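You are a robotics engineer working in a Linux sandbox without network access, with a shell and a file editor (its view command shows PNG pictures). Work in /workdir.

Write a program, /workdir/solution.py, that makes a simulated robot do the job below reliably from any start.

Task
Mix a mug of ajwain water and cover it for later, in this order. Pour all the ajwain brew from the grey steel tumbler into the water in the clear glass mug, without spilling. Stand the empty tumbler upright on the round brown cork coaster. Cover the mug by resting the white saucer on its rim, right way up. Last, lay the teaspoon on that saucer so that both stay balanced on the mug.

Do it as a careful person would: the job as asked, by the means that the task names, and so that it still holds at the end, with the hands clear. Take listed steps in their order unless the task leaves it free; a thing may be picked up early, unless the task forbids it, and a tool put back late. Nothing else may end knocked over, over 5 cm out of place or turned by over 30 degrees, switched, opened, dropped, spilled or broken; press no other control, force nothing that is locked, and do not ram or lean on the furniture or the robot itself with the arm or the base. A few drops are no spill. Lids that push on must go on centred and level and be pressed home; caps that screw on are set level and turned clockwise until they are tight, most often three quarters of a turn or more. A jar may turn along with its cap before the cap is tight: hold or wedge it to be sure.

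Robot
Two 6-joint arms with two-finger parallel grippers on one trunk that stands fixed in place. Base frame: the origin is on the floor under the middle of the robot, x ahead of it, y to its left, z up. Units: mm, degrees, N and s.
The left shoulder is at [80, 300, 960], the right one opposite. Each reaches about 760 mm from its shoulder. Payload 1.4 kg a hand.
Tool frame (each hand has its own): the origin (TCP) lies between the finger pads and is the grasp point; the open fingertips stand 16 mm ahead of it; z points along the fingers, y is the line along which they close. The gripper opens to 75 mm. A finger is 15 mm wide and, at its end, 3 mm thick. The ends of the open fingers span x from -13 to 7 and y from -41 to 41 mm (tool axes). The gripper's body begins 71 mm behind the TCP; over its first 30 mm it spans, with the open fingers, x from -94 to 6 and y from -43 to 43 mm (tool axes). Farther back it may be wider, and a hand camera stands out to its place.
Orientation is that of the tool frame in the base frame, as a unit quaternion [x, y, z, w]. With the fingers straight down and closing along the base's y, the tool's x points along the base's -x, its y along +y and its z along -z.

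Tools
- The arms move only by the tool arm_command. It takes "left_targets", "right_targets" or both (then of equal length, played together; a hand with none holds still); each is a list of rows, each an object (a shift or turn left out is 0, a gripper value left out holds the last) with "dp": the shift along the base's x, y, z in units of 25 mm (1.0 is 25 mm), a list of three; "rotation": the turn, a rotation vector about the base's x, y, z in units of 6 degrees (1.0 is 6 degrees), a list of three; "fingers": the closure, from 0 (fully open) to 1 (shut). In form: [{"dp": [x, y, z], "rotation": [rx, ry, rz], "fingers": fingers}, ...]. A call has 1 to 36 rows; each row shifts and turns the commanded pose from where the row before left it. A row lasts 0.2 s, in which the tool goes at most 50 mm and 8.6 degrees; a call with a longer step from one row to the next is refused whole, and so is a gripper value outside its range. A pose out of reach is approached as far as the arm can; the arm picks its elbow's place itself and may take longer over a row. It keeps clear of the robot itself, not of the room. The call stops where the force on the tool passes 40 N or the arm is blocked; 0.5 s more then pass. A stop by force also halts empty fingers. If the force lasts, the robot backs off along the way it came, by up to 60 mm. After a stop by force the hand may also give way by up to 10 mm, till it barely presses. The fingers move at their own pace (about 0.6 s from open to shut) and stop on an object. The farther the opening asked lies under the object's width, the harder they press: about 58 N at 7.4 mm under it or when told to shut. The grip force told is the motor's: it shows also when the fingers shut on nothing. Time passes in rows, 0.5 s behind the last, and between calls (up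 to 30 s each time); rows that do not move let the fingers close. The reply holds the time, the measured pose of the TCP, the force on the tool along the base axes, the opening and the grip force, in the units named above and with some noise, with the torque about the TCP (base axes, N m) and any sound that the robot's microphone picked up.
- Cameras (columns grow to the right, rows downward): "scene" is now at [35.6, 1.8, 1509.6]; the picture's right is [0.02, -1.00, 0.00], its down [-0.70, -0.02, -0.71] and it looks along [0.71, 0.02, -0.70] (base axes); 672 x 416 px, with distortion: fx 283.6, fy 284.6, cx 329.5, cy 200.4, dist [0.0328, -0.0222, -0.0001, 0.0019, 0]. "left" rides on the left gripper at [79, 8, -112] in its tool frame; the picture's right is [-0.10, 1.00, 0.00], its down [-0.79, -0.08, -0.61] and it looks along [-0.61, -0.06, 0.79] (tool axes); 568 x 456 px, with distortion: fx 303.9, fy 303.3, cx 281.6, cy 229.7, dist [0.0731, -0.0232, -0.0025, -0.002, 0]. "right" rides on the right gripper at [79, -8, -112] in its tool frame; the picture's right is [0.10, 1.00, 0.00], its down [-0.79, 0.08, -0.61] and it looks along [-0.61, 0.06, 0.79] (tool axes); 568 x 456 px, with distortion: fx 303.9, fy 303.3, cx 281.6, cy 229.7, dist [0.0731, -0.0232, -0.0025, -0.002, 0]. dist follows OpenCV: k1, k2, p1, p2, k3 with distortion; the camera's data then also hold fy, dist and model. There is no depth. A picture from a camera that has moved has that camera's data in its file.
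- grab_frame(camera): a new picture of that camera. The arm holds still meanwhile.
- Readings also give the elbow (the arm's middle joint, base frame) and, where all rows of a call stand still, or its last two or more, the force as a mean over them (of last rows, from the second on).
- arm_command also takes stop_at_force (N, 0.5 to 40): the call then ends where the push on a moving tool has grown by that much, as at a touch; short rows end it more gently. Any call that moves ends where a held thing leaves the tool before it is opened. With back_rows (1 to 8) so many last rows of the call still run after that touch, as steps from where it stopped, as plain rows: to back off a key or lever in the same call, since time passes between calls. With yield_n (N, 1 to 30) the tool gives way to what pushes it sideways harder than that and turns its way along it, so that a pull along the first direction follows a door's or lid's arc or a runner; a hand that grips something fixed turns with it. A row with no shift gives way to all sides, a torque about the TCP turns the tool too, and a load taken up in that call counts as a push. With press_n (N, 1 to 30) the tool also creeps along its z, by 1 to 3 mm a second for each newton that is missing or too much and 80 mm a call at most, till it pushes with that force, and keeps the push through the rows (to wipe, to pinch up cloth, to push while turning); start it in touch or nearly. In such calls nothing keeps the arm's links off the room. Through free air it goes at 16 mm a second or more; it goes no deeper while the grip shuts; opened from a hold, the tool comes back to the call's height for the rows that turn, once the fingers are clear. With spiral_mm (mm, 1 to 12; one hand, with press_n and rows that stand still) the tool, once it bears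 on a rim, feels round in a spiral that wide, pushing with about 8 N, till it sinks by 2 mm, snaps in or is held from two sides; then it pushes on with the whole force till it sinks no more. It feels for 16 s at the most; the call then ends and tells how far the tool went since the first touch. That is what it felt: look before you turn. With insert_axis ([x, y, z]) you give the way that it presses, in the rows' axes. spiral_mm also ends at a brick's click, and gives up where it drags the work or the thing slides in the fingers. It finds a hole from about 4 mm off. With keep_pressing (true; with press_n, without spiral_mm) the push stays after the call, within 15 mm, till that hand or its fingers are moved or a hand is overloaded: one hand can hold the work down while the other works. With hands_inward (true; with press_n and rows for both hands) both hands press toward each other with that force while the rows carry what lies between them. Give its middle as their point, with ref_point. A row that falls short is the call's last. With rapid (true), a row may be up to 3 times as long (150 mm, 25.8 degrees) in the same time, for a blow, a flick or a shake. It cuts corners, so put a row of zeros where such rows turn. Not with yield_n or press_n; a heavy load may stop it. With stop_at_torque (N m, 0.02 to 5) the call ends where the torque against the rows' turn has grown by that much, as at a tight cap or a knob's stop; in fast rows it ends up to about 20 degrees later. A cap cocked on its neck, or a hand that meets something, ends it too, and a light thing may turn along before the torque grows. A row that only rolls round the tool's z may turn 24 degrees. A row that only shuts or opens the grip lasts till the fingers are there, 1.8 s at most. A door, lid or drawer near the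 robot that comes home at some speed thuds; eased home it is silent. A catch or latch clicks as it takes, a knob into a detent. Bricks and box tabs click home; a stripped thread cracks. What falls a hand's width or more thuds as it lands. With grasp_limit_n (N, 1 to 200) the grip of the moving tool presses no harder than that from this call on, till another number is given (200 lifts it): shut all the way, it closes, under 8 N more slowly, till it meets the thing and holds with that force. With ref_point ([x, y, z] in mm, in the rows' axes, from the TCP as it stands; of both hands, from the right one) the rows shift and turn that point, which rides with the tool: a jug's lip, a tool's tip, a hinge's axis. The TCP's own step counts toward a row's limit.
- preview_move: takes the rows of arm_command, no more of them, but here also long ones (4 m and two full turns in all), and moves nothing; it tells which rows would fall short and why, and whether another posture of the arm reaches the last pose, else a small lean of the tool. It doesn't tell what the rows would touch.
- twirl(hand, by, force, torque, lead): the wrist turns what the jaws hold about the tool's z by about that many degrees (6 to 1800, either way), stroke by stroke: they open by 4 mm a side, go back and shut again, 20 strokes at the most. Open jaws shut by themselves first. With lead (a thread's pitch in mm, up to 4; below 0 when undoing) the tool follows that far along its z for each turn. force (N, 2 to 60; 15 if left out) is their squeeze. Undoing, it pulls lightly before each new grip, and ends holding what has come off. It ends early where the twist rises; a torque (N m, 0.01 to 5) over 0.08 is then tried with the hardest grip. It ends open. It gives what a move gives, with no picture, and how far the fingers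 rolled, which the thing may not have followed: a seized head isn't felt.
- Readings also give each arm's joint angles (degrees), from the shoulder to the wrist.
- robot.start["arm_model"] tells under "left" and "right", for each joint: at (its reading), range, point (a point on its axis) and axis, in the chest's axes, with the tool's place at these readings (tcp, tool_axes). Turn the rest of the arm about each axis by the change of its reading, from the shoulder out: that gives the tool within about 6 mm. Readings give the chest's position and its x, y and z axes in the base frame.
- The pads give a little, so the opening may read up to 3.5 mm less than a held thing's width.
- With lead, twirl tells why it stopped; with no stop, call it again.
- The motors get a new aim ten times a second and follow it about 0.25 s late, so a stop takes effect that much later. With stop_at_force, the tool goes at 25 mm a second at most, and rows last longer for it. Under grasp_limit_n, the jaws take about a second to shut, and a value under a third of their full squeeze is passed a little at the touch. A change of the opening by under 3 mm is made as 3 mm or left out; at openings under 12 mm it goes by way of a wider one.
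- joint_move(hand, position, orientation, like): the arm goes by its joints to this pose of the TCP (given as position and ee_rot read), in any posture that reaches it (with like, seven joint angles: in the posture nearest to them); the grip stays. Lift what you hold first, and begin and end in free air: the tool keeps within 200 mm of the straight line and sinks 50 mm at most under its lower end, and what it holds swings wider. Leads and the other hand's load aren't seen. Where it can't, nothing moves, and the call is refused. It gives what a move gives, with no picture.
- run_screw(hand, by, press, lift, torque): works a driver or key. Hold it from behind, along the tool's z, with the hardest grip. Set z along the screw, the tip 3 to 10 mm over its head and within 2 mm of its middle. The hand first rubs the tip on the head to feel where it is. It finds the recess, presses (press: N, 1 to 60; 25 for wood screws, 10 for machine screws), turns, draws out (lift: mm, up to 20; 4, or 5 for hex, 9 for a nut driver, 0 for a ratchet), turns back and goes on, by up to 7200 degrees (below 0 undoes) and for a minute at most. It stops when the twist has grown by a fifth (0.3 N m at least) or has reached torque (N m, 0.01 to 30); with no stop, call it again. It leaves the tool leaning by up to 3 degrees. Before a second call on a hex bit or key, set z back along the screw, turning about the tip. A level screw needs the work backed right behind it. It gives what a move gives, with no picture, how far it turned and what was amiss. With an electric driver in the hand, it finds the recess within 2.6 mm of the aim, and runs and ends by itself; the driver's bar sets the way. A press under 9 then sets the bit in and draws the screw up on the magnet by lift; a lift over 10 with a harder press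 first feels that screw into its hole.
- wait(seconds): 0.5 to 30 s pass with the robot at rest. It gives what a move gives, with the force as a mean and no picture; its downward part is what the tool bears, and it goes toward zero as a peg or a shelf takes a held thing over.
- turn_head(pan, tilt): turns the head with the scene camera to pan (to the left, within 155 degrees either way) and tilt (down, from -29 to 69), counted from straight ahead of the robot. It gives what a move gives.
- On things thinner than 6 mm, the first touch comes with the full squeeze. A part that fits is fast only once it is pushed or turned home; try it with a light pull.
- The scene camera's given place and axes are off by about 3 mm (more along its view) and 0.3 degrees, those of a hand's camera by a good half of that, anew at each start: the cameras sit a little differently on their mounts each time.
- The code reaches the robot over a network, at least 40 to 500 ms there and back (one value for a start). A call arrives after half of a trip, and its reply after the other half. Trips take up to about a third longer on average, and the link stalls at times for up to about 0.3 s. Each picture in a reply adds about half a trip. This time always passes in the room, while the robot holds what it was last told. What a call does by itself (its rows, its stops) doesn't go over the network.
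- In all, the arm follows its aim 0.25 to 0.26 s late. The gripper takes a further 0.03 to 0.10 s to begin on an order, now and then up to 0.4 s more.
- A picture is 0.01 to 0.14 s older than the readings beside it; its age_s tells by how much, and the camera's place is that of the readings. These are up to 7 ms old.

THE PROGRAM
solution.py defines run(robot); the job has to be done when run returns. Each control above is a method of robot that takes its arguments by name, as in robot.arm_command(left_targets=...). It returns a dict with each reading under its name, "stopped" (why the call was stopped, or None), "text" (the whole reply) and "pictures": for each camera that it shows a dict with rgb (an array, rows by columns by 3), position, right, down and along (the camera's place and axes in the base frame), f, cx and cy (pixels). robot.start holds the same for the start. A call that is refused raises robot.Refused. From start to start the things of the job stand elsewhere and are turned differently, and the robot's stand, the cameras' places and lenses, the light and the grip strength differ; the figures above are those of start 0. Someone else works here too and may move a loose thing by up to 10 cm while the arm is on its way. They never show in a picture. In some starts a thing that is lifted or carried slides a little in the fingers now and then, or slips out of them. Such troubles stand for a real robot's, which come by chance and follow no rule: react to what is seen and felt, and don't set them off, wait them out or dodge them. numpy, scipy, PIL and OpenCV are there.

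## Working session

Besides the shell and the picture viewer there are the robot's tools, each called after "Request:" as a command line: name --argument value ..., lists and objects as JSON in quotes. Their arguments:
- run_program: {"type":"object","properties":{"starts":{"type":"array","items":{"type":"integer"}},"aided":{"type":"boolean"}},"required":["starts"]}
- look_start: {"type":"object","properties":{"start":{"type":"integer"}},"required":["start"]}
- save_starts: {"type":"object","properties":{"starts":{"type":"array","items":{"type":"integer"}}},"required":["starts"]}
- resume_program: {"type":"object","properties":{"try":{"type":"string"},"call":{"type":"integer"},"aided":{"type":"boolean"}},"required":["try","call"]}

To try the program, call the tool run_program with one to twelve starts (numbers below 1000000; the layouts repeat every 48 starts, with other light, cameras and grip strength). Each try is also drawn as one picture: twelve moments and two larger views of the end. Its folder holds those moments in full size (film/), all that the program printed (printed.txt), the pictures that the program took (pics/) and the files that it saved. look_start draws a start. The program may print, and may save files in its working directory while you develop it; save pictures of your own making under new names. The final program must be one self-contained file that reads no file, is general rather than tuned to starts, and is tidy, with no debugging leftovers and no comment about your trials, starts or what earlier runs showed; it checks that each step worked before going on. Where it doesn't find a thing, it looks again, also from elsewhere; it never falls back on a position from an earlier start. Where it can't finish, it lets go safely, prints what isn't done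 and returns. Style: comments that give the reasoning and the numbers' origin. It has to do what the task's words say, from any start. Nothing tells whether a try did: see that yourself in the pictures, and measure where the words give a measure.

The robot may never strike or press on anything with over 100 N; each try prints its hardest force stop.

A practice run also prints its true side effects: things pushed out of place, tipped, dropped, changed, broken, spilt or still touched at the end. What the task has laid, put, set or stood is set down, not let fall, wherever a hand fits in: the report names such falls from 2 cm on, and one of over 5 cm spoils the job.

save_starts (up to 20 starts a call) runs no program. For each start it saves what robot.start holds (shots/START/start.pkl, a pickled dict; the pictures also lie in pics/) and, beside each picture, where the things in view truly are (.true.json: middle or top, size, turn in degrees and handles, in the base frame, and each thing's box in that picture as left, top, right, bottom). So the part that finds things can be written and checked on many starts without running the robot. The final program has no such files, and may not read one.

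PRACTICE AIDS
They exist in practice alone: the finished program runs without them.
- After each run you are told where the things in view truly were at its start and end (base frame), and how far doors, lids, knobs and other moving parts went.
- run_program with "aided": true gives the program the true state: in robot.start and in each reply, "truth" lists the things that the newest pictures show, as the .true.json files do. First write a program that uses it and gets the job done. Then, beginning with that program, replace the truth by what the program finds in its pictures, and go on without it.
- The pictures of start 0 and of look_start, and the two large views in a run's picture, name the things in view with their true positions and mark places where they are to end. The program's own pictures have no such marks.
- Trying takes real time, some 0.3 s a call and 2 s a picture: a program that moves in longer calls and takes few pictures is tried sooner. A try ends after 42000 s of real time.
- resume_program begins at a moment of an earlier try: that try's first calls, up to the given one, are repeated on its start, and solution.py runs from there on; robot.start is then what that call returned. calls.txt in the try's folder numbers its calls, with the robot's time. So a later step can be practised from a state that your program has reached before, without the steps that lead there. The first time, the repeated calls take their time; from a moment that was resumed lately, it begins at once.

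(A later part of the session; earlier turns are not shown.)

```bash
cd /workdir; ls; wc -l src/*.py dev/*.py; cat src/p1.py
```

```text
dev
pics
runs
shots
solution.py
src
start0
   234 src/p1.py
   346 src/p2.py
   196 src/p3.py
   358 src/p4.py
    12 dev/a2.py
    12 dev/a3.py
    64 dev/a4.py
    35 dev/a5.py
    26 dev/a6.py
    20 dev/a7.py
    22 dev/a8.py
    17 dev/b1.py
     9 dev/b2.py
    34 dev/b3.py
    30 dev/b4.py
    10 dev/b5.py
    14 dev/b6.py
    22 dev/b7.py
     9 dev/b8.py
    38 dev/base.py
    26 dev/cam.py
    15 dev/crops.py
    20 dev/crops2.py
    43 dev/det.py
    34 dev/e1.py
    37 dev/e2.py
    39 dev/e3.py
    54 dev/lib.py
    13 dev/mont.py
    40 dev/sim.py
    11 dev/t1.py
    12 dev/tile.py
    33 dev/wrap.py
    26 dev/wrap2.py
    54 dev/x1.py
  1965 total
import copy
import itertools

import cv2
import numpy as np
from scipy.spatial import KDTree
from scipy.spatial.transform import Rotation

# Units: mm, degrees, N. Poses are 4x4 matrices; most helpers take whole stacks of them.
COUNTER = 910.0                        # height of the worktop
SIDES = {"left": 1, "right": -1}       # sign of each shoulder's y
OPEN = 75.0                            # the gripper's full opening


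class Trouble(Exception):
    """A step cannot be carried out, or did not work."""


class Slipped(Trouble):
    """The hand has lost what it held."""


# ---------------------------------------------------------------- geometry

def shift(x=0.0, y=0.0, z=0.0):
    x, y, z = np.broadcast_arrays(x, y, z)
    pose = np.broadcast_to(np.eye(4), x.shape + (4, 4)).copy()
    pose[..., :3, 3] = np.stack([x, y, z], -1)
    return pose


def turn(axis, degrees):
    i, j = {"x": (1, 2), "y": (2, 0), "z": (0, 1)}[axis]
    angle = np.radians(degrees)
    pose = shift(0 * angle)
    pose[..., i, i] = pose[..., j, j] = np.cos(angle)
    pose[..., j, i], pose[..., i, j] = np.sin(angle), -np.sin(angle)
    return pose


def nudge(step):
    """The pose that is a shift (first three numbers) and a rotation vector (last three)."""
    step = np.asarray(step, float)
    pose = shift(step[..., 0], step[..., 1], step[..., 2])
    pose[..., :3, :3] = Rotation.from_rotvec(step[..., 3:6], degrees=True).as_matrix()
    return pose


def step_of(pose):
    """The inverse of nudge."""
    return np.concatenate([place(pose), Rotation.from_matrix(pose[..., :3, :3]).as_rotvec(degrees=True)], -1)


def inverse(pose):
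    return np.linalg.inv(pose)


def carry(pose, points):
    return np.asarray(points, float) @ np.swapaxes(pose[..., :3, :3], -1, -2) + pose[..., None, :3, 3]


def place(pose):
    return pose[..., :3, 3]


def lean(pose):
    """Angle of the pose's z axis from the vertical."""
    return np.degrees(np.arccos(np.clip(pose[..., 2, 2], -1, 1)))


def bearing(vector):
    return np.degrees(np.arctan2(vector[..., 1], vector[..., 0]))


def wrap(degrees):
    return (degrees + 180) % 360 - 180


def length(vector):
    return np.linalg.norm(vector, axis=-1)


def grid(*axes):
    """Every combination of the given values, as one flat array for each axis."""
    return [a.ravel().astype(float) for a in np.meshgrid(*axes, indexing="ij")]


def arc(radius, height, start=-180, end=180, count=48):
    angle = np.radians(start + (end - start) * (np.arange(count) + 0.5) / count)
    return np.column_stack([radius * np.cos(angle), radius * np.sin(angle), np.full(count, float(height))])


def aim(heading, pitch, roll=0.0):
    """Tool orientation: fingers along the heading, pitched below the horizontal. At roll 0 they
    close sideways and the hand camera hangs underneath."""
    return turn("z", heading) @ turn("y", pitch) @ turn("x", roll) @ turn("y", 90.0)


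def read_pose(reply, hand):
    pose = shift(*reply[hand + "_position"])
    pose[:3, :3] = Rotation.from_quat(reply[hand + "_ee_rot"]).as_matrix()
    return pose


class Picture:
    """One frame with its lens. The pose is the one given with it, errors included."""

    def __init__(self, camera, data):
        self.camera = camera
        self.rgb = cv2.GaussianBlur(np.asarray(data["rgb"], np.float32), (0, 0), 0.7)
        self.pose = shift(*data["position"])
        axes = np.column_stack([data["right"], data["down"], data["along"]])
        self.pose[:3, :3] = Rotation.from_matrix(axes).as_matrix()
        self.focal = np.array([data["f"], data["fy"]], float)
        self.centre = np.array([data["cx"], data["cy"]], float)
        self.dist = np.array(data["dist"], float)
        self.size = np.array(self.rgb.shape[1::-1])
        self.log = log = np.log(self.rgb + 10)       # logarithms: the same contrast in any light
        edginess = cv2.GaussianBlur(np.hypot(*np.gradient(log, axis=(0, 1))).max(2), (0, 0), 0.8)
        self.channels = np.dstack([log.mean(2), log[..., 0] - log[..., 2], edginess])

    def contrast(self, kind, inner, outer):
        """The step across a thing's edge between pairs of pixels; a clear one is about 1 or more."""
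        if kind == "mirror":                         # may be lighter or darker than what is behind it
            return 1.5 * length(sample(self.log, inner) - sample(self.log, outer))
        if kind in ("saucer", "coaster"):            # white, and orange
            return (sample(self.rgb, inner) - sample(self.rgb, outer)) @ (
                [0.0033] * 3 if kind == "saucer" else [0.02, 0, -0.02])
        return (sample(self.log, inner) - sample(self.log, outer)).mean(-1) * (2 if kind == "tumbler" else 3)

    def pixels(self, points):
        """Where points, given in the camera's own frame, show. Those behind it land far outside."""
        depth = np.maximum(points[..., 2], 1.0)
        x, y = points[..., 0] / depth, points[..., 1] / depth
        k1, k2, p1, p2, k3 = self.dist
        r2 = np.minimum(x * x + y * y, 2.5)          # the lens polynomial only holds in the picture
        gain = 1 + r2 * (k1 + r2 * (k2 + r2 * k3))
        bent = [x * gain + 2 * p1 * x * y + p2 * (r2 + 2 * x * x), y * gain + 2 * p2 * x * y + p1 * (r2 + 2 * y * y)]
        return np.stack(bent, -1) * self.focal + self.centre

    def inside(self, pixels, border=3):
        return ((pixels > border) & (pixels < self.size - 1 - border)).all(-1)


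def sample(image, pixels):
    """The image's values at any array of pixel places, interpolated."""
    flat = pixels.reshape(-1, 2).astype(np.float32)
    rows = np.pad(flat, ((0, 1024 - len(flat) % 1024), (0, 0))).reshape(-1, 1024, 2)   # remap wants a 2-D map
    values = cv2.remap(image, rows, None, cv2.INTER_LINEAR, borderMode=cv2.BORDER_REPLICATE)
    return values.reshape((-1,) + image.shape[2:])[:len(flat)].reshape(pixels.shape[:-1] + image.shape[2:])


# ---------------------------------------------------------------- kinematics

class Chain:
    """One arm in closed form. A posture is six angles: the heading of the arm's plane, the pitch of
    the upper arm, the bends of the elbow and of the wrist in that plane, the wrist's yaw and roll."""

    def __init__(self, model, chest):
        real = [0, 1, 3, 4, 5, 6]                    # the list of seven holds one dummy joint
        points = np.array(model["point"])[real] + chest
        axes = np.array(model["axis"])[real]
        tool = shift(*(np.array(model["tcp"]) + chest))
        tool[:3, :3] = Rotation.from_matrix(np.array(model["tool_axes"]).T).as_matrix()
        wrist = points[5] + axes[5] * ((points[4] - points[5]) @ axes[5])    # where the last two axes cross
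        self.base = np.r_[points[0, :2], points[1, 2]]
        self.links = [length(a - b) for a, b in itertools.pairwise([self.base, *points[1:4], wrist])]
        self.flange = shift(*-carry(inverse(tool), [wrist])[0])
        posture = self.solve(tool)[0]
        frames = self.frames(posture)
        sense = np.sign([axis @ frame[:3, k] for axis, frame, k in zip(axes, frames, (2, 1, 1, 1, 2, 0))])
        ends = posture[:, None] + sense[:, None] * (np.array(model["range"])[real] - np.array(model["at"])[real, None])
        self.low, self.high = ends.min(1), ends.max(1)
        self.low[2] = 9.0      # a straighter elbow is singular, and would add under 2 mm of reach

    def frames(self, posture):
        """The frames after each of the six joints, and the tool's."""
        angle = np.moveaxis(posture, -1, 0)
        frames = [shift(*self.base) @ turn("z", angle[0])]
        for link, axis, value in zip(self.links + [0.0], "yyyzx", angle[1:]):
            frames.append(frames[-1] @ shift(link) @ turn(axis, value))
        return frames + [frames[-1] @ turn("y", 90.0) @ self.flange]

    def solve(self, tool):
        """The elbow-up posture for a tool pose, and how far the arm is too short for it."""
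        wrist = tool @ inverse(self.flange)
        offset = place(wrist) - self.base
        heading = bearing(offset)
        m = turn("z", -heading) @ wrist @ turn("y", -90.0)
        pitch = np.arctan2(-m[..., 2, 0], m[..., 0, 0])
        yaw = np.arcsin(np.clip(m[..., 1, 0], -1, 1))
        roll = np.arctan2(-m[..., 1, 2], m[..., 1, 1])
        shoulder, upper, fore, last = self.links
        out = length(offset[..., :2]) - shoulder - last * np.cos(pitch)
        up = offset[..., 2] + last * np.sin(pitch)
        span = np.hypot(out, up)
        elbow = np.arccos(np.clip((span ** 2 - upper ** 2 - fore ** 2) / (2 * upper * fore), -1, 1))
        lift = -np.arctan2(up, out) - np.arctan2(fore * np.sin(elbow), upper + fore * np.cos(elbow))
        angles = np.degrees(np.stack([lift, elbow, pitch - lift - elbow, yaw, roll], -1))
        return np.concatenate([heading[..., None], wrap(angles)], -1), np.maximum(span - upper - fore, 0)

    def slack(self, posture):
        """Degrees left to the nearest joint limit."""
        return np.minimum(posture - self.low, self.high - posture).min(-1)

    def bend(self, posture, error, load):
        """What the joints truly stand beyond their readings: a zero error each (error[:6]), and sag
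        under the weight's torque (error[6:10], degrees per N m, for the joints that carry it)."""
        frames = self.frames(posture)
        joints = [place(f) for f in frames]
        hand = place(frames[6] @ shift(-44, 0, -100))
        # Rough weights of upper arm, forearm, wrist and hand; the sag rates were fitted with these.
        weights = [((joints[1] + joints[2]) / 2, 14), ((joints[2] + joints[3]) / 2, 10), (joints[4], 8),
                   (hand, 7), (joints[6], load)]
        bend = error[..., :6] + 0 * posture
        for joint, axis in ((1, 1), (2, 1), (3, 1), (4, 2)):
            lever = sum(newtons * (point - joints[joint]) for point, newtons in weights[joint - 1:]) / 1000
            about = frames[joint][..., :3, axis]
            torque = lever[..., 0] * about[..., 1] - lever[..., 1] * about[..., 0]
            bend[..., joint] += error[..., 5 + joint] * torque
        return bend

    def footing(self, error):
        """How the arm's mount is shifted (error[10:13]) and tipped (error[13:15])."""
        return shift(*self.base) @ nudge(error[..., 10:16] * [1, 1, 1, 1, 1, 0]) @ shift(*-self.base)

    def true_pose(self, posture, error, load):
        return self.footing(error) @ self.frames(posture + self.bend(posture, error, load))[-1]

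    def true_posture(self, tool, error, load):
        """The readings at which the tool truly has this pose, and their slack (below 0: no such)."""
        posture, short = self.solve(inverse(self.footing(error)) @ tool)
        posture = posture - self.bend(posture, error, load)
        return posture, self.slack(posture) - short
```

```bash
cd /workdir; cat src/p2.py
```

```text
# ---------------------------------------------------------------- what things look like

# Each thing's frame stands on its foot; the teaspoon's x runs from handle to bowl. For keeping clear
# and for what hides what, a thing is a few upright drums: (place along x, radius, height).
DRUMS = {
    "saucer": [(0, 75, 20)],
    "coaster": [(0, 50, 6)],
    "tumbler": [(0, 38, 93)],
    "mug": [(0, 39, 90)],
    "teaspoon": [(x, 12, 14) for x in range(-66, 20, 17)] + [(42, 17, 15), (58, 17, 15)],
}
GREY, WARMTH, EDGINESS = range(3)                     # the channels of a Picture


def hull(name):
    """Points that enclose a thing."""
    return np.vstack([arc(radius, z, count=16) + [x, 0, 0] for x, radius, top in DRUMS[name]
                      for z in np.linspace(0, top, 2 + top // 40)])


def walls(radius, low, high, count, x=0.0):
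    return np.array([[x, side * radius, z] for side in (1, -1) for z in np.linspace(low, high, count)])


def spoon_bowl(half_length, half_width):
    return arc(1, 8, count=12) * [half_length, half_width, 1] + [50, 0, 0]


def spoon_handle(beside):
    """Both edges of the handle, which narrows and arches up toward the bowl, or lines beside them."""
    x = np.linspace(-68, 18, 12)
    y, z = np.interp(x, [-68, 5], [4.4, 2]) + beside, np.interp(x, [-68, -45, 5], [3, 5, 13])
    return np.vstack([np.column_stack([x, side * y, z]) for side in (1, -1)])


# What tells each thing from the dark worktop: (weight, channel, full contrast, points, points, ...).
# The first points must outshine the others, one by one. For round things x points away from the eye.
PROBES = {
    "saucer": [(0.6, GREY, 1.0, arc(69, 18, count=20), arc(82, 19, count=20)),
               (0.4, GREY, 1.0, arc(30, 6, count=10), arc(88, 19, count=10))],
    "coaster": [(0.5, WARMTH, 0.35, arc(44, 6, count=20), arc(57, 4, count=20)),
                (0.3, GREY, 0.8, arc(44, 6, count=20), arc(57, 4, count=20)),
                (0.2, WARMTH, 0.35, arc(20, 6, count=8), arc(62, 4, count=8))],
    # The steel wall mirrors the worktop, but the flared lip shines: broad beyond, as a thin line in front.
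    "tumbler": [(0.3, GREY, 0.7, arc(35.5, 91, -90, 90, 12), arc(25, 91, -90, 90, 12)),
                (0.2, GREY, 0.5, arc(35.5, 91, -90, 90, 12), arc(46, 91, -90, 90, 12)),
                (0.5, GREY, 0.5, *[arc(radius, 93, 90, 270, 12) for radius in (36, 27, 45)])],
    # Glass and water are a shade lighter than the worktop, most of all at the thick foot.
    "mug": [(0.4, GREY, 0.5, arc(34, 4, 100, 260, 12), arc(45, 0, 100, 260, 12)),
            (0.3, GREY, 0.4, walls(35, 12, 75, 5), walls(45, 12, 75, 5)),
            (0.2, GREY, 0.4, arc(18, 25, count=10), arc(70, 25, count=10)),
            (0.1, GREY, 0.15, arc(37, 90, -80, 80, 10), arc(47, 90, -80, 80, 10))],
    # The bowl always mirrors something bright; the handle may be light or dark, but has edges.
    "teaspoon": [(0.4, GREY, 0.7, spoon_bowl(11, 7), spoon_bowl(34, 24), spoon_bowl(-34, -24)),
                 (0.15, EDGINESS, 0.08, spoon_bowl(20, 13), spoon_bowl(36, 28), spoon_bowl(-36, -28)),
                 (0.45, EDGINESS, 0.05, spoon_handle(0), spoon_handle(11), spoon_handle(11) * [1, -1, 1])],
    "bright spot": [(1.0, GREY, 0.8, arc(7, 8, count=12), arc(30, 5, count=12), arc(-30, 5, count=12))],
}
# The least score of a thing in plain view. Other things in a kitchen stay below it or fail the outline.
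LEAST_SCORE = {"saucer": 0.7, "coaster": 0.5, "tumbler": 0.45, "mug": 0.62, "teaspoon": 0.62}
ON_WORKTOP = [5, 5, 0.3, 0.1, 0.1, 0]                 # the spread of a thing that has just been found


def looks(name, eye):
    """How a thing's edges show from a place in its frame. From low down, the tumbler's lip does not shine."""
    return "mirror" if name == "tumbler" and eye[2] - 93 < 0.25 * length(eye[:2]) else name


def outline(kind, eye):
    """The edges of a round thing that show from a place in its frame: points, outward, along."""
    def ring(radius, height, start=-180, end=180, count=72):
        return (arc(radius, height, start, end, count), arc(1, 0, start, end, count),
                arc(1, 0, start + 90, end + 90, count))

    def sides(low_radius, high_radius):
        """Where the sight lines graze the wall."""
        radius = np.tile(np.linspace(low_radius, high_radius, 16), 2)
        grazed = np.arcsin(radius / max(length(eye[:2]), 45))
        points = walls(1, 6, 82, 16)
        points[:, 0], points[:, 1] = -radius * np.sin(grazed), points[:, 1] * radius * np.cos(grazed)
        return points, walls(1, 0, 0, 16), walls(0, 1, 1, 16)

    if kind == "saucer":
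        edges = [ring(74.9, 18.8)]
    elif kind == "coaster":
        edges = [ring(49.7, 5.7, -90, 90, 36), ring(49.7, 1.0, 90, 270, 36)]
    elif kind == "tumbler":
        edges = [ring(38.0, 93.0)]
    elif kind == "mirror":
        top = ring(37.5, 93.3, 95, 265, 20) if eye[2] < 93 else ring(37.5, 93.3, -85, 85, 20)
        edges = [ring(26.5, 0.2, 110, 250, 20), top, sides(28.2, 33.1)]
    else:
        edges = [ring(38.0, 1.5, 105, 255, 30), ring(38.8, 89.5, -80, 80, 20), sides(38.5, 38.5)]
    return [carry(turn("z", bearing(-eye)), np.vstack(part)) for part in zip(*edges)]


def blocks(opening, side):
    """The hand as six-sided blocks in the tool frame, each given by its corners."""
    def block(*faces):
        return [[x, y, z] for xs, ys, z in faces for x in xs for y in ys]

    parts = [block(((-94, 6), (-50, 50), -71), ((-94, 6), (-50, 50), -101)),                     # body
             block(((-80, -8), (-36, 36), -101), ((-80, -8), (-36, 36), -200)),                  # wrist
             block(*[((66, 92), (8 * side - 13, 8 * side + 13), z) for z in (-108, -136)])]      # camera
    for sign in (1, -1):                             # a finger is a wedge that flares at its root
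        tip, waist, root = [((x, 7), sign * (opening / 2 + np.array([0, thick])), z)
                            for x, thick, z in ((-6, 3, 16), (-50, 19, -48), (-94, 25, -70))]
        parts += [block(tip, waist), block(waist, root)]
    return np.array(parts, float)


# ---------------------------------------------------------------- where everything is

class World:
    """One Kalman filter over all that is unknown: the errors of both arms and of the scene camera,
    and the pose of each thing. Every picture refines them together, by the outlines that it shows."""

    ARM_MEAN = [0] * 6 + [0.04, 0.15, 0.15, 0.8] + [0, 0, 0, 0, -0.5] + [0] * 6
    # Joint zeros, sag rates, mount shift and tilt (see Chain), then the hand camera's seat.
    ARM_SPREAD = [1, 1.2, 1.8, 3, 2, 3, 0.02, 0.07, 0.15, 0.25, 14, 7, 7, 0.6, 0.6] + [1.7] * 3 + [0.18] * 3
    SCENE_SPREAD = [3, 3, 5, 0.3, 0.3, 0.3]
    PLAY = [0.5] * 3 + [0.12] * 3                    # what the arm model leaves unexplained in one picture

    def __init__(self, start):
        names = ["scene", "play", *DRUMS]
        self.slots = {"left": np.arange(21), "right": np.arange(21, 42), "blur": np.array([42])}
        self.slots.update({name: 43 + 6 * k + np.arange(6) for k, name in enumerate(names)})
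        size = 43 + 6 * len(names)
        self.state, self.cov = np.zeros(size), np.zeros((size, size))
        self.reset("scene", self.SCENE_SPREAD)
        self.chain, self.posture, self.opening, self.load, self.seat = {}, {}, {}, {}, {}
        for hand in SIDES:
            self.reset(hand, self.ARM_SPREAD, self.ARM_MEAN)
            self.chain[hand] = Chain(start["arm_model"][hand], np.array(start["chest position"]))
            self.seat[hand] = inverse(read_pose(start, hand)) @ Picture(hand, start["pictures"][hand]).pose
            self.load[hand] = 0.0
        self.anchor, self.holder = {}, {}            # a known thing's pose, in the room or in its holder
        self.read(start)

    def read(self, reply):
        for hand in SIDES:
            if hand + "_position" in reply:
                self.posture[hand] = self.chain[hand].solve(read_pose(reply, hand))[0]
                self.opening[hand] = reply[hand + "_grip_width"]

    def reset(self, key, spread, mean=0.0):
        slots = self.slots[key]
        self.state[slots] = mean
        self.cov[slots] = self.cov[:, slots] = 0
        self.cov[slots, slots] = np.square(spread)

    def put(self, name, pose, spread, holder=None):
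        """Takes a thing to be at this pose in the room; from now on it rides with its holder."""
        self.anchor[name] = inverse(self.tool(holder)) @ pose if holder else pose
        self.holder[name] = holder
        self.reset(name, spread)

    def part(self, key, state=None):
        return (self.state if state is None else state)[..., self.slots[key]]

    def tool(self, hand, state=None):
        return self.chain[hand].true_pose(self.posture[hand], self.part(hand, state), self.load[hand])

    def grip(self, name, state=None):
        """A thing's pose in its holder."""
        return self.anchor[name] @ nudge(self.part(name, state))

    def pose(self, name, state=None):
        holder = self.holder[name]
        return self.tool(holder, state) @ self.grip(name, state) if holder else self.grip(name, state)

    def eye(self, picture, state=None):
        if picture.camera == "scene":
            return picture.pose @ nudge(self.part("scene", state))
        seat = self.seat[picture.camera] @ nudge(self.part(picture.camera, state)[..., 15:])
        return self.tool(picture.camera, state) @ seat @ nudge(self.part("play", state))

    def body(self, hand, posture, opening):
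        """Corners of the blocks of a hand and its arm, for one posture or a stack of them."""
        chain, error = self.chain[hand], self.part(hand)
        frames = chain.frames(posture + chain.bend(posture, error, self.load[hand]))
        links = [[[x, y, z] for x in (0, span) for y in (-33, 33) for z in (-33, 33)] for span in chain.links[1:]]
        parts = [(frames[6], block) for block in blocks(opening, SIDES[hand])] + list(zip(frames[1:4], links))
        return np.stack([carry(chain.footing(error) @ frame, block) for frame, block in parts], -3)

    def gap(self, name, points, drums=None):
        """How far points are from a thing."""
        local = carry(inverse(self.pose(name)), points)
        gaps = []
        for x, radius, height in drums or DRUMS[name]:
            out = np.hypot(local[..., 0] - x, local[..., 1]) - radius
            up = np.abs(local[..., 2] - height / 2) - height / 2
            gaps.append(np.hypot(np.maximum(out, 0), np.maximum(up, 0)) + np.minimum(np.maximum(out, up), 0))
        return np.min(gaps, 0)

    # ------------------------------------------------------------ pictures

    def develop(self, camera, data):
        """A picture, with the part of it marked that the arms leave free."""
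        picture = Picture(camera, data)
        self.reset("play", self.PLAY)
        picture.free = np.ones(picture.rgb.shape[:2], np.uint8)
        to_camera = inverse(self.eye(picture))
        for hand in SIDES:
            for corners in carry(to_camera, self.body(hand, self.posture[hand], self.opening[hand])):
                if corners[:, 2].min() > 5:
                    cv2.fillConvexPoly(picture.free, cv2.convexHull(picture.pixels(corners).astype(np.int32)), 0)
        picture.free = cv2.erode(picture.free, np.ones((13, 13))).astype(np.float32)
        return picture

    def visible(self, picture, name, points):
        """Which points in the room show in the picture, unhidden by arms and other things."""
        eye = self.eye(picture)
        pixels = picture.pixels(carry(inverse(eye), points))
        shows = picture.inside(pixels, 6) & (sample(picture.free, pixels) > 0.5)
        sight = place(eye) - points
        reach = np.minimum(np.arange(8, 300, 8)[:, None], length(sight)) / length(sight)
        for other in self.anchor:
            if other != name:
                shows &= self.gap(other, points + reach[..., None] * sight).min(0) > 0
        return shows

    def project(self, picture, name, kind, state):
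        """A thing's outline in the picture: pixels, outward normals, and how the pixels move with the state."""
        states = state + 0.01 * np.vstack([np.zeros(len(state)), np.eye(len(state))])
        seen = inverse(self.eye(picture, states)) @ self.pose(name, states)
        points, outward, along = outline(kind, place(inverse(seen[0])))
        pixels = picture.pixels(carry(seen, points))
        out, tangent = (picture.pixels(carry(seen[0], points + 0.1 * way)) - pixels[0] for way in (outward, along))
        normals = tangent[:, ::-1] * [1, -1] / (length(tangent)[:, None] + 1e-9)
        normals *= np.sign((normals * out).sum(1))[:, None]
        pixels += self.part("blur", states)[..., None] * normals
        return points, pixels[0], normals, (pixels[1:] - pixels[0]) / 0.01

    def fit(self, picture, name):
        """Fits a thing's outline to the picture, and keeps what that tells if it fits well.
        True: seen. False: not where it should be. None: too little of it is in view to say."""
        self.reset("blur", 0.35)                     # glare widens a bright thing by a part of a pixel
        kind = looks(name, place(inverse(self.pose(name)) @ self.eye(picture)))
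        points, pixels, normals, slopes = self.project(picture, name, kind, self.state)
        shows = self.visible(picture, name, carry(self.pose(name), points))
        if shows.mean() < 0.4:
            return None

        # First the whole outline is slid over the range in which it may lie.
        drift = slopes[:, shows].mean(1)
        doubt = drift.T @ self.cov @ drift + np.eye(2)
        slides = np.column_stack(grid(*[np.linspace(-3.5, 3.5, 29)] * 2))
        cost = 0.004 * (slides ** 2).sum(1)
        slides = slides @ np.linalg.cholesky(doubt).T
        width = np.clip(0.3 * np.sqrt(doubt.trace()), 1.5, 5)
        spots = pixels[shows] + slides[:, None]
        steps = picture.contrast(kind, spots - width * normals[shows], spots + width * normals[shows])
        slide = slides[np.argmax(np.clip(steps, -0.3, 1).mean(1) - cost)]
        state = self.state + self.cov @ drift @ np.linalg.solve(doubt, slide)

        # Then each point is drawn to the strongest edge across it, within a shrinking range.
        for reach in np.maximum(2.5 * width * 0.65 ** np.arange(6), 2.0):
            points, pixels, normals, slopes = self.project(picture, name, kind, state)
            shows = self.visible(picture, name, carry(self.eye(picture) @ inverse(self.eye(picture, state))
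                                                      @ self.pose(name, state), points))
            offsets = np.arange(-reach, reach + 0.1, 0.25)
            spots = pixels[:, None] + normals[:, None] * offsets[:, None]
            steps = picture.contrast(kind, spots - normals[:, None], spots + normals[:, None])
            best = steps.argmax(1)
            miss = offsets[best]
            found = shows & (steps.max(1) > 0.2) & (best > 0) & (best < len(offsets) - 1)
            weights = found / (1 + (2 * miss / reach) ** 4)
            rows = (slopes * normals).sum(-1).T
            pull = self.cov @ rows.T * weights
            damping = np.eye(len(state)) + pull @ rows
            miss_before = miss + rows @ (state - self.state)
            state = self.state + np.linalg.solve(damping, pull @ miss_before)
        if shows.mean() < 0.4:
            return None
        moved = rows @ (state - self.state)
        surprise = (weights * moved) @ (miss_before - moved)     # the correction in spreads, squared
        self.last = (found & (np.abs(miss) < 1.3)).sum() / shows.sum(), surprise
        if (found & (np.abs(miss) < 1.3)).sum() < 0.65 * shows.sum() or surprise > 40:
            return False
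        self.state, self.cov = state, np.linalg.solve(damping, self.cov)
        return True

    def match(self, picture, name, poses, probes):
        """How well a thing would explain the picture at each of many poses, from -1 to 1."""
        seen = (inverse(self.eye(picture)) @ poses).astype(np.float32)
        usable = picture.free.copy()
        for other in self.anchor:                    # what shows another thing says nothing of this one
            if other != name:
                corners = carry(inverse(self.eye(picture)) @ self.pose(other), hull(other))
                if corners[:, 2].min() > 5:
                    cv2.fillConvexPoly(usable, cv2.convexHull(picture.pixels(corners).astype(np.int32)), 0)
        image = np.dstack([picture.channels, usable])
        score = 0
        for weight, channel, full, inner, *outers in probes:
            pixels = picture.pixels(np.stack([carry(seen, points) for points in (inner, *outers)]))
            values = sample(image, pixels)
            usable = (values[..., 3] * picture.inside(pixels)).min(0)
            contrast = (values[0, ..., channel] - values[1:, ..., channel]) / full
            score += weight * (np.clip(contrast.min(0), -1, 1) * usable).mean(-1)
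        return score

    def spoon_near(self, picture, pose):
        """The best pose of the teaspoon near a given one, and its score."""
        for size in (1.0, 0.3):
            x, y, yaw = grid(*[np.linspace(-10, 10, 9) * size] * 3)
            poses = pose @ shift(x, y) @ turn("z", yaw)
            scores = self.match(picture, "teaspoon", poses, PROBES["teaspoon"])
            good = np.maximum(scores - scores.max() + 0.04, 0)       # the peak is flat: take its middle
            pose = pose @ shift(*np.average([x, y], 1, good)) @ turn("z", np.average(yaw, 0, good))
        return pose, scores.max()

    def check(self, picture, name):
        """Like fit, for any thing."""
        if name != "teaspoon":
            return self.fit(picture, name)
        points = carry(self.pose(name), np.vstack([spoon_handle(4), spoon_bowl(28, 20)]))
        sight = place(self.eye(picture)) - place(self.pose(name))
        if self.holder[name] or self.visible(picture, name, points).mean() < 0.8 or sight[2] < 0.5 * length(sight):
            return None                              # at a grazing angle it does not stand out
        pose, score = self.spoon_near(picture, self.pose(name))
        if score > 0.5:
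            self.put(name, pose, ON_WORKTOP)
        return bool(score > 0.5)

    def find(self, picture, name):
        """Searches all the worktop within reach of the arms for a thing."""
        x, y = grid(np.arange(260, 900, 4), np.arange(-600, 600, 4))
        near = np.hypot(x - 60, np.abs(y) - 300) < (680 if name == "teaspoon" else 830)
        spots = shift(x[near], y[near], COUNTER)
        poses = spots @ turn("z", bearing(place(spots) - place(self.eye(picture))))
        if name == "teaspoon":                       # try it every way round about the likeliest bowls
            bowls = np.argsort(-self.match(picture, name, poses, PROBES["bright spot"]))[:300]
            poses = (poses[bowls, None] @ turn("z", np.arange(0.0, 360, 4)) @ shift(-50)).reshape(-1, 4, 4)
        scores = self.match(picture, name, poses, PROBES[name])
        before = copy.deepcopy((self.state, self.cov, self.anchor, self.holder))
        while scores.max() > LEAST_SCORE[name]:
            best = poses[scores.argmax()]
            self.put(name, best, ON_WORKTOP)
            if self.check(picture, name):
                return True
            scores[length(place(poses) - place(best)) < 40] = 0
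        self.state, self.cov, self.anchor, self.holder = before
        return False
```

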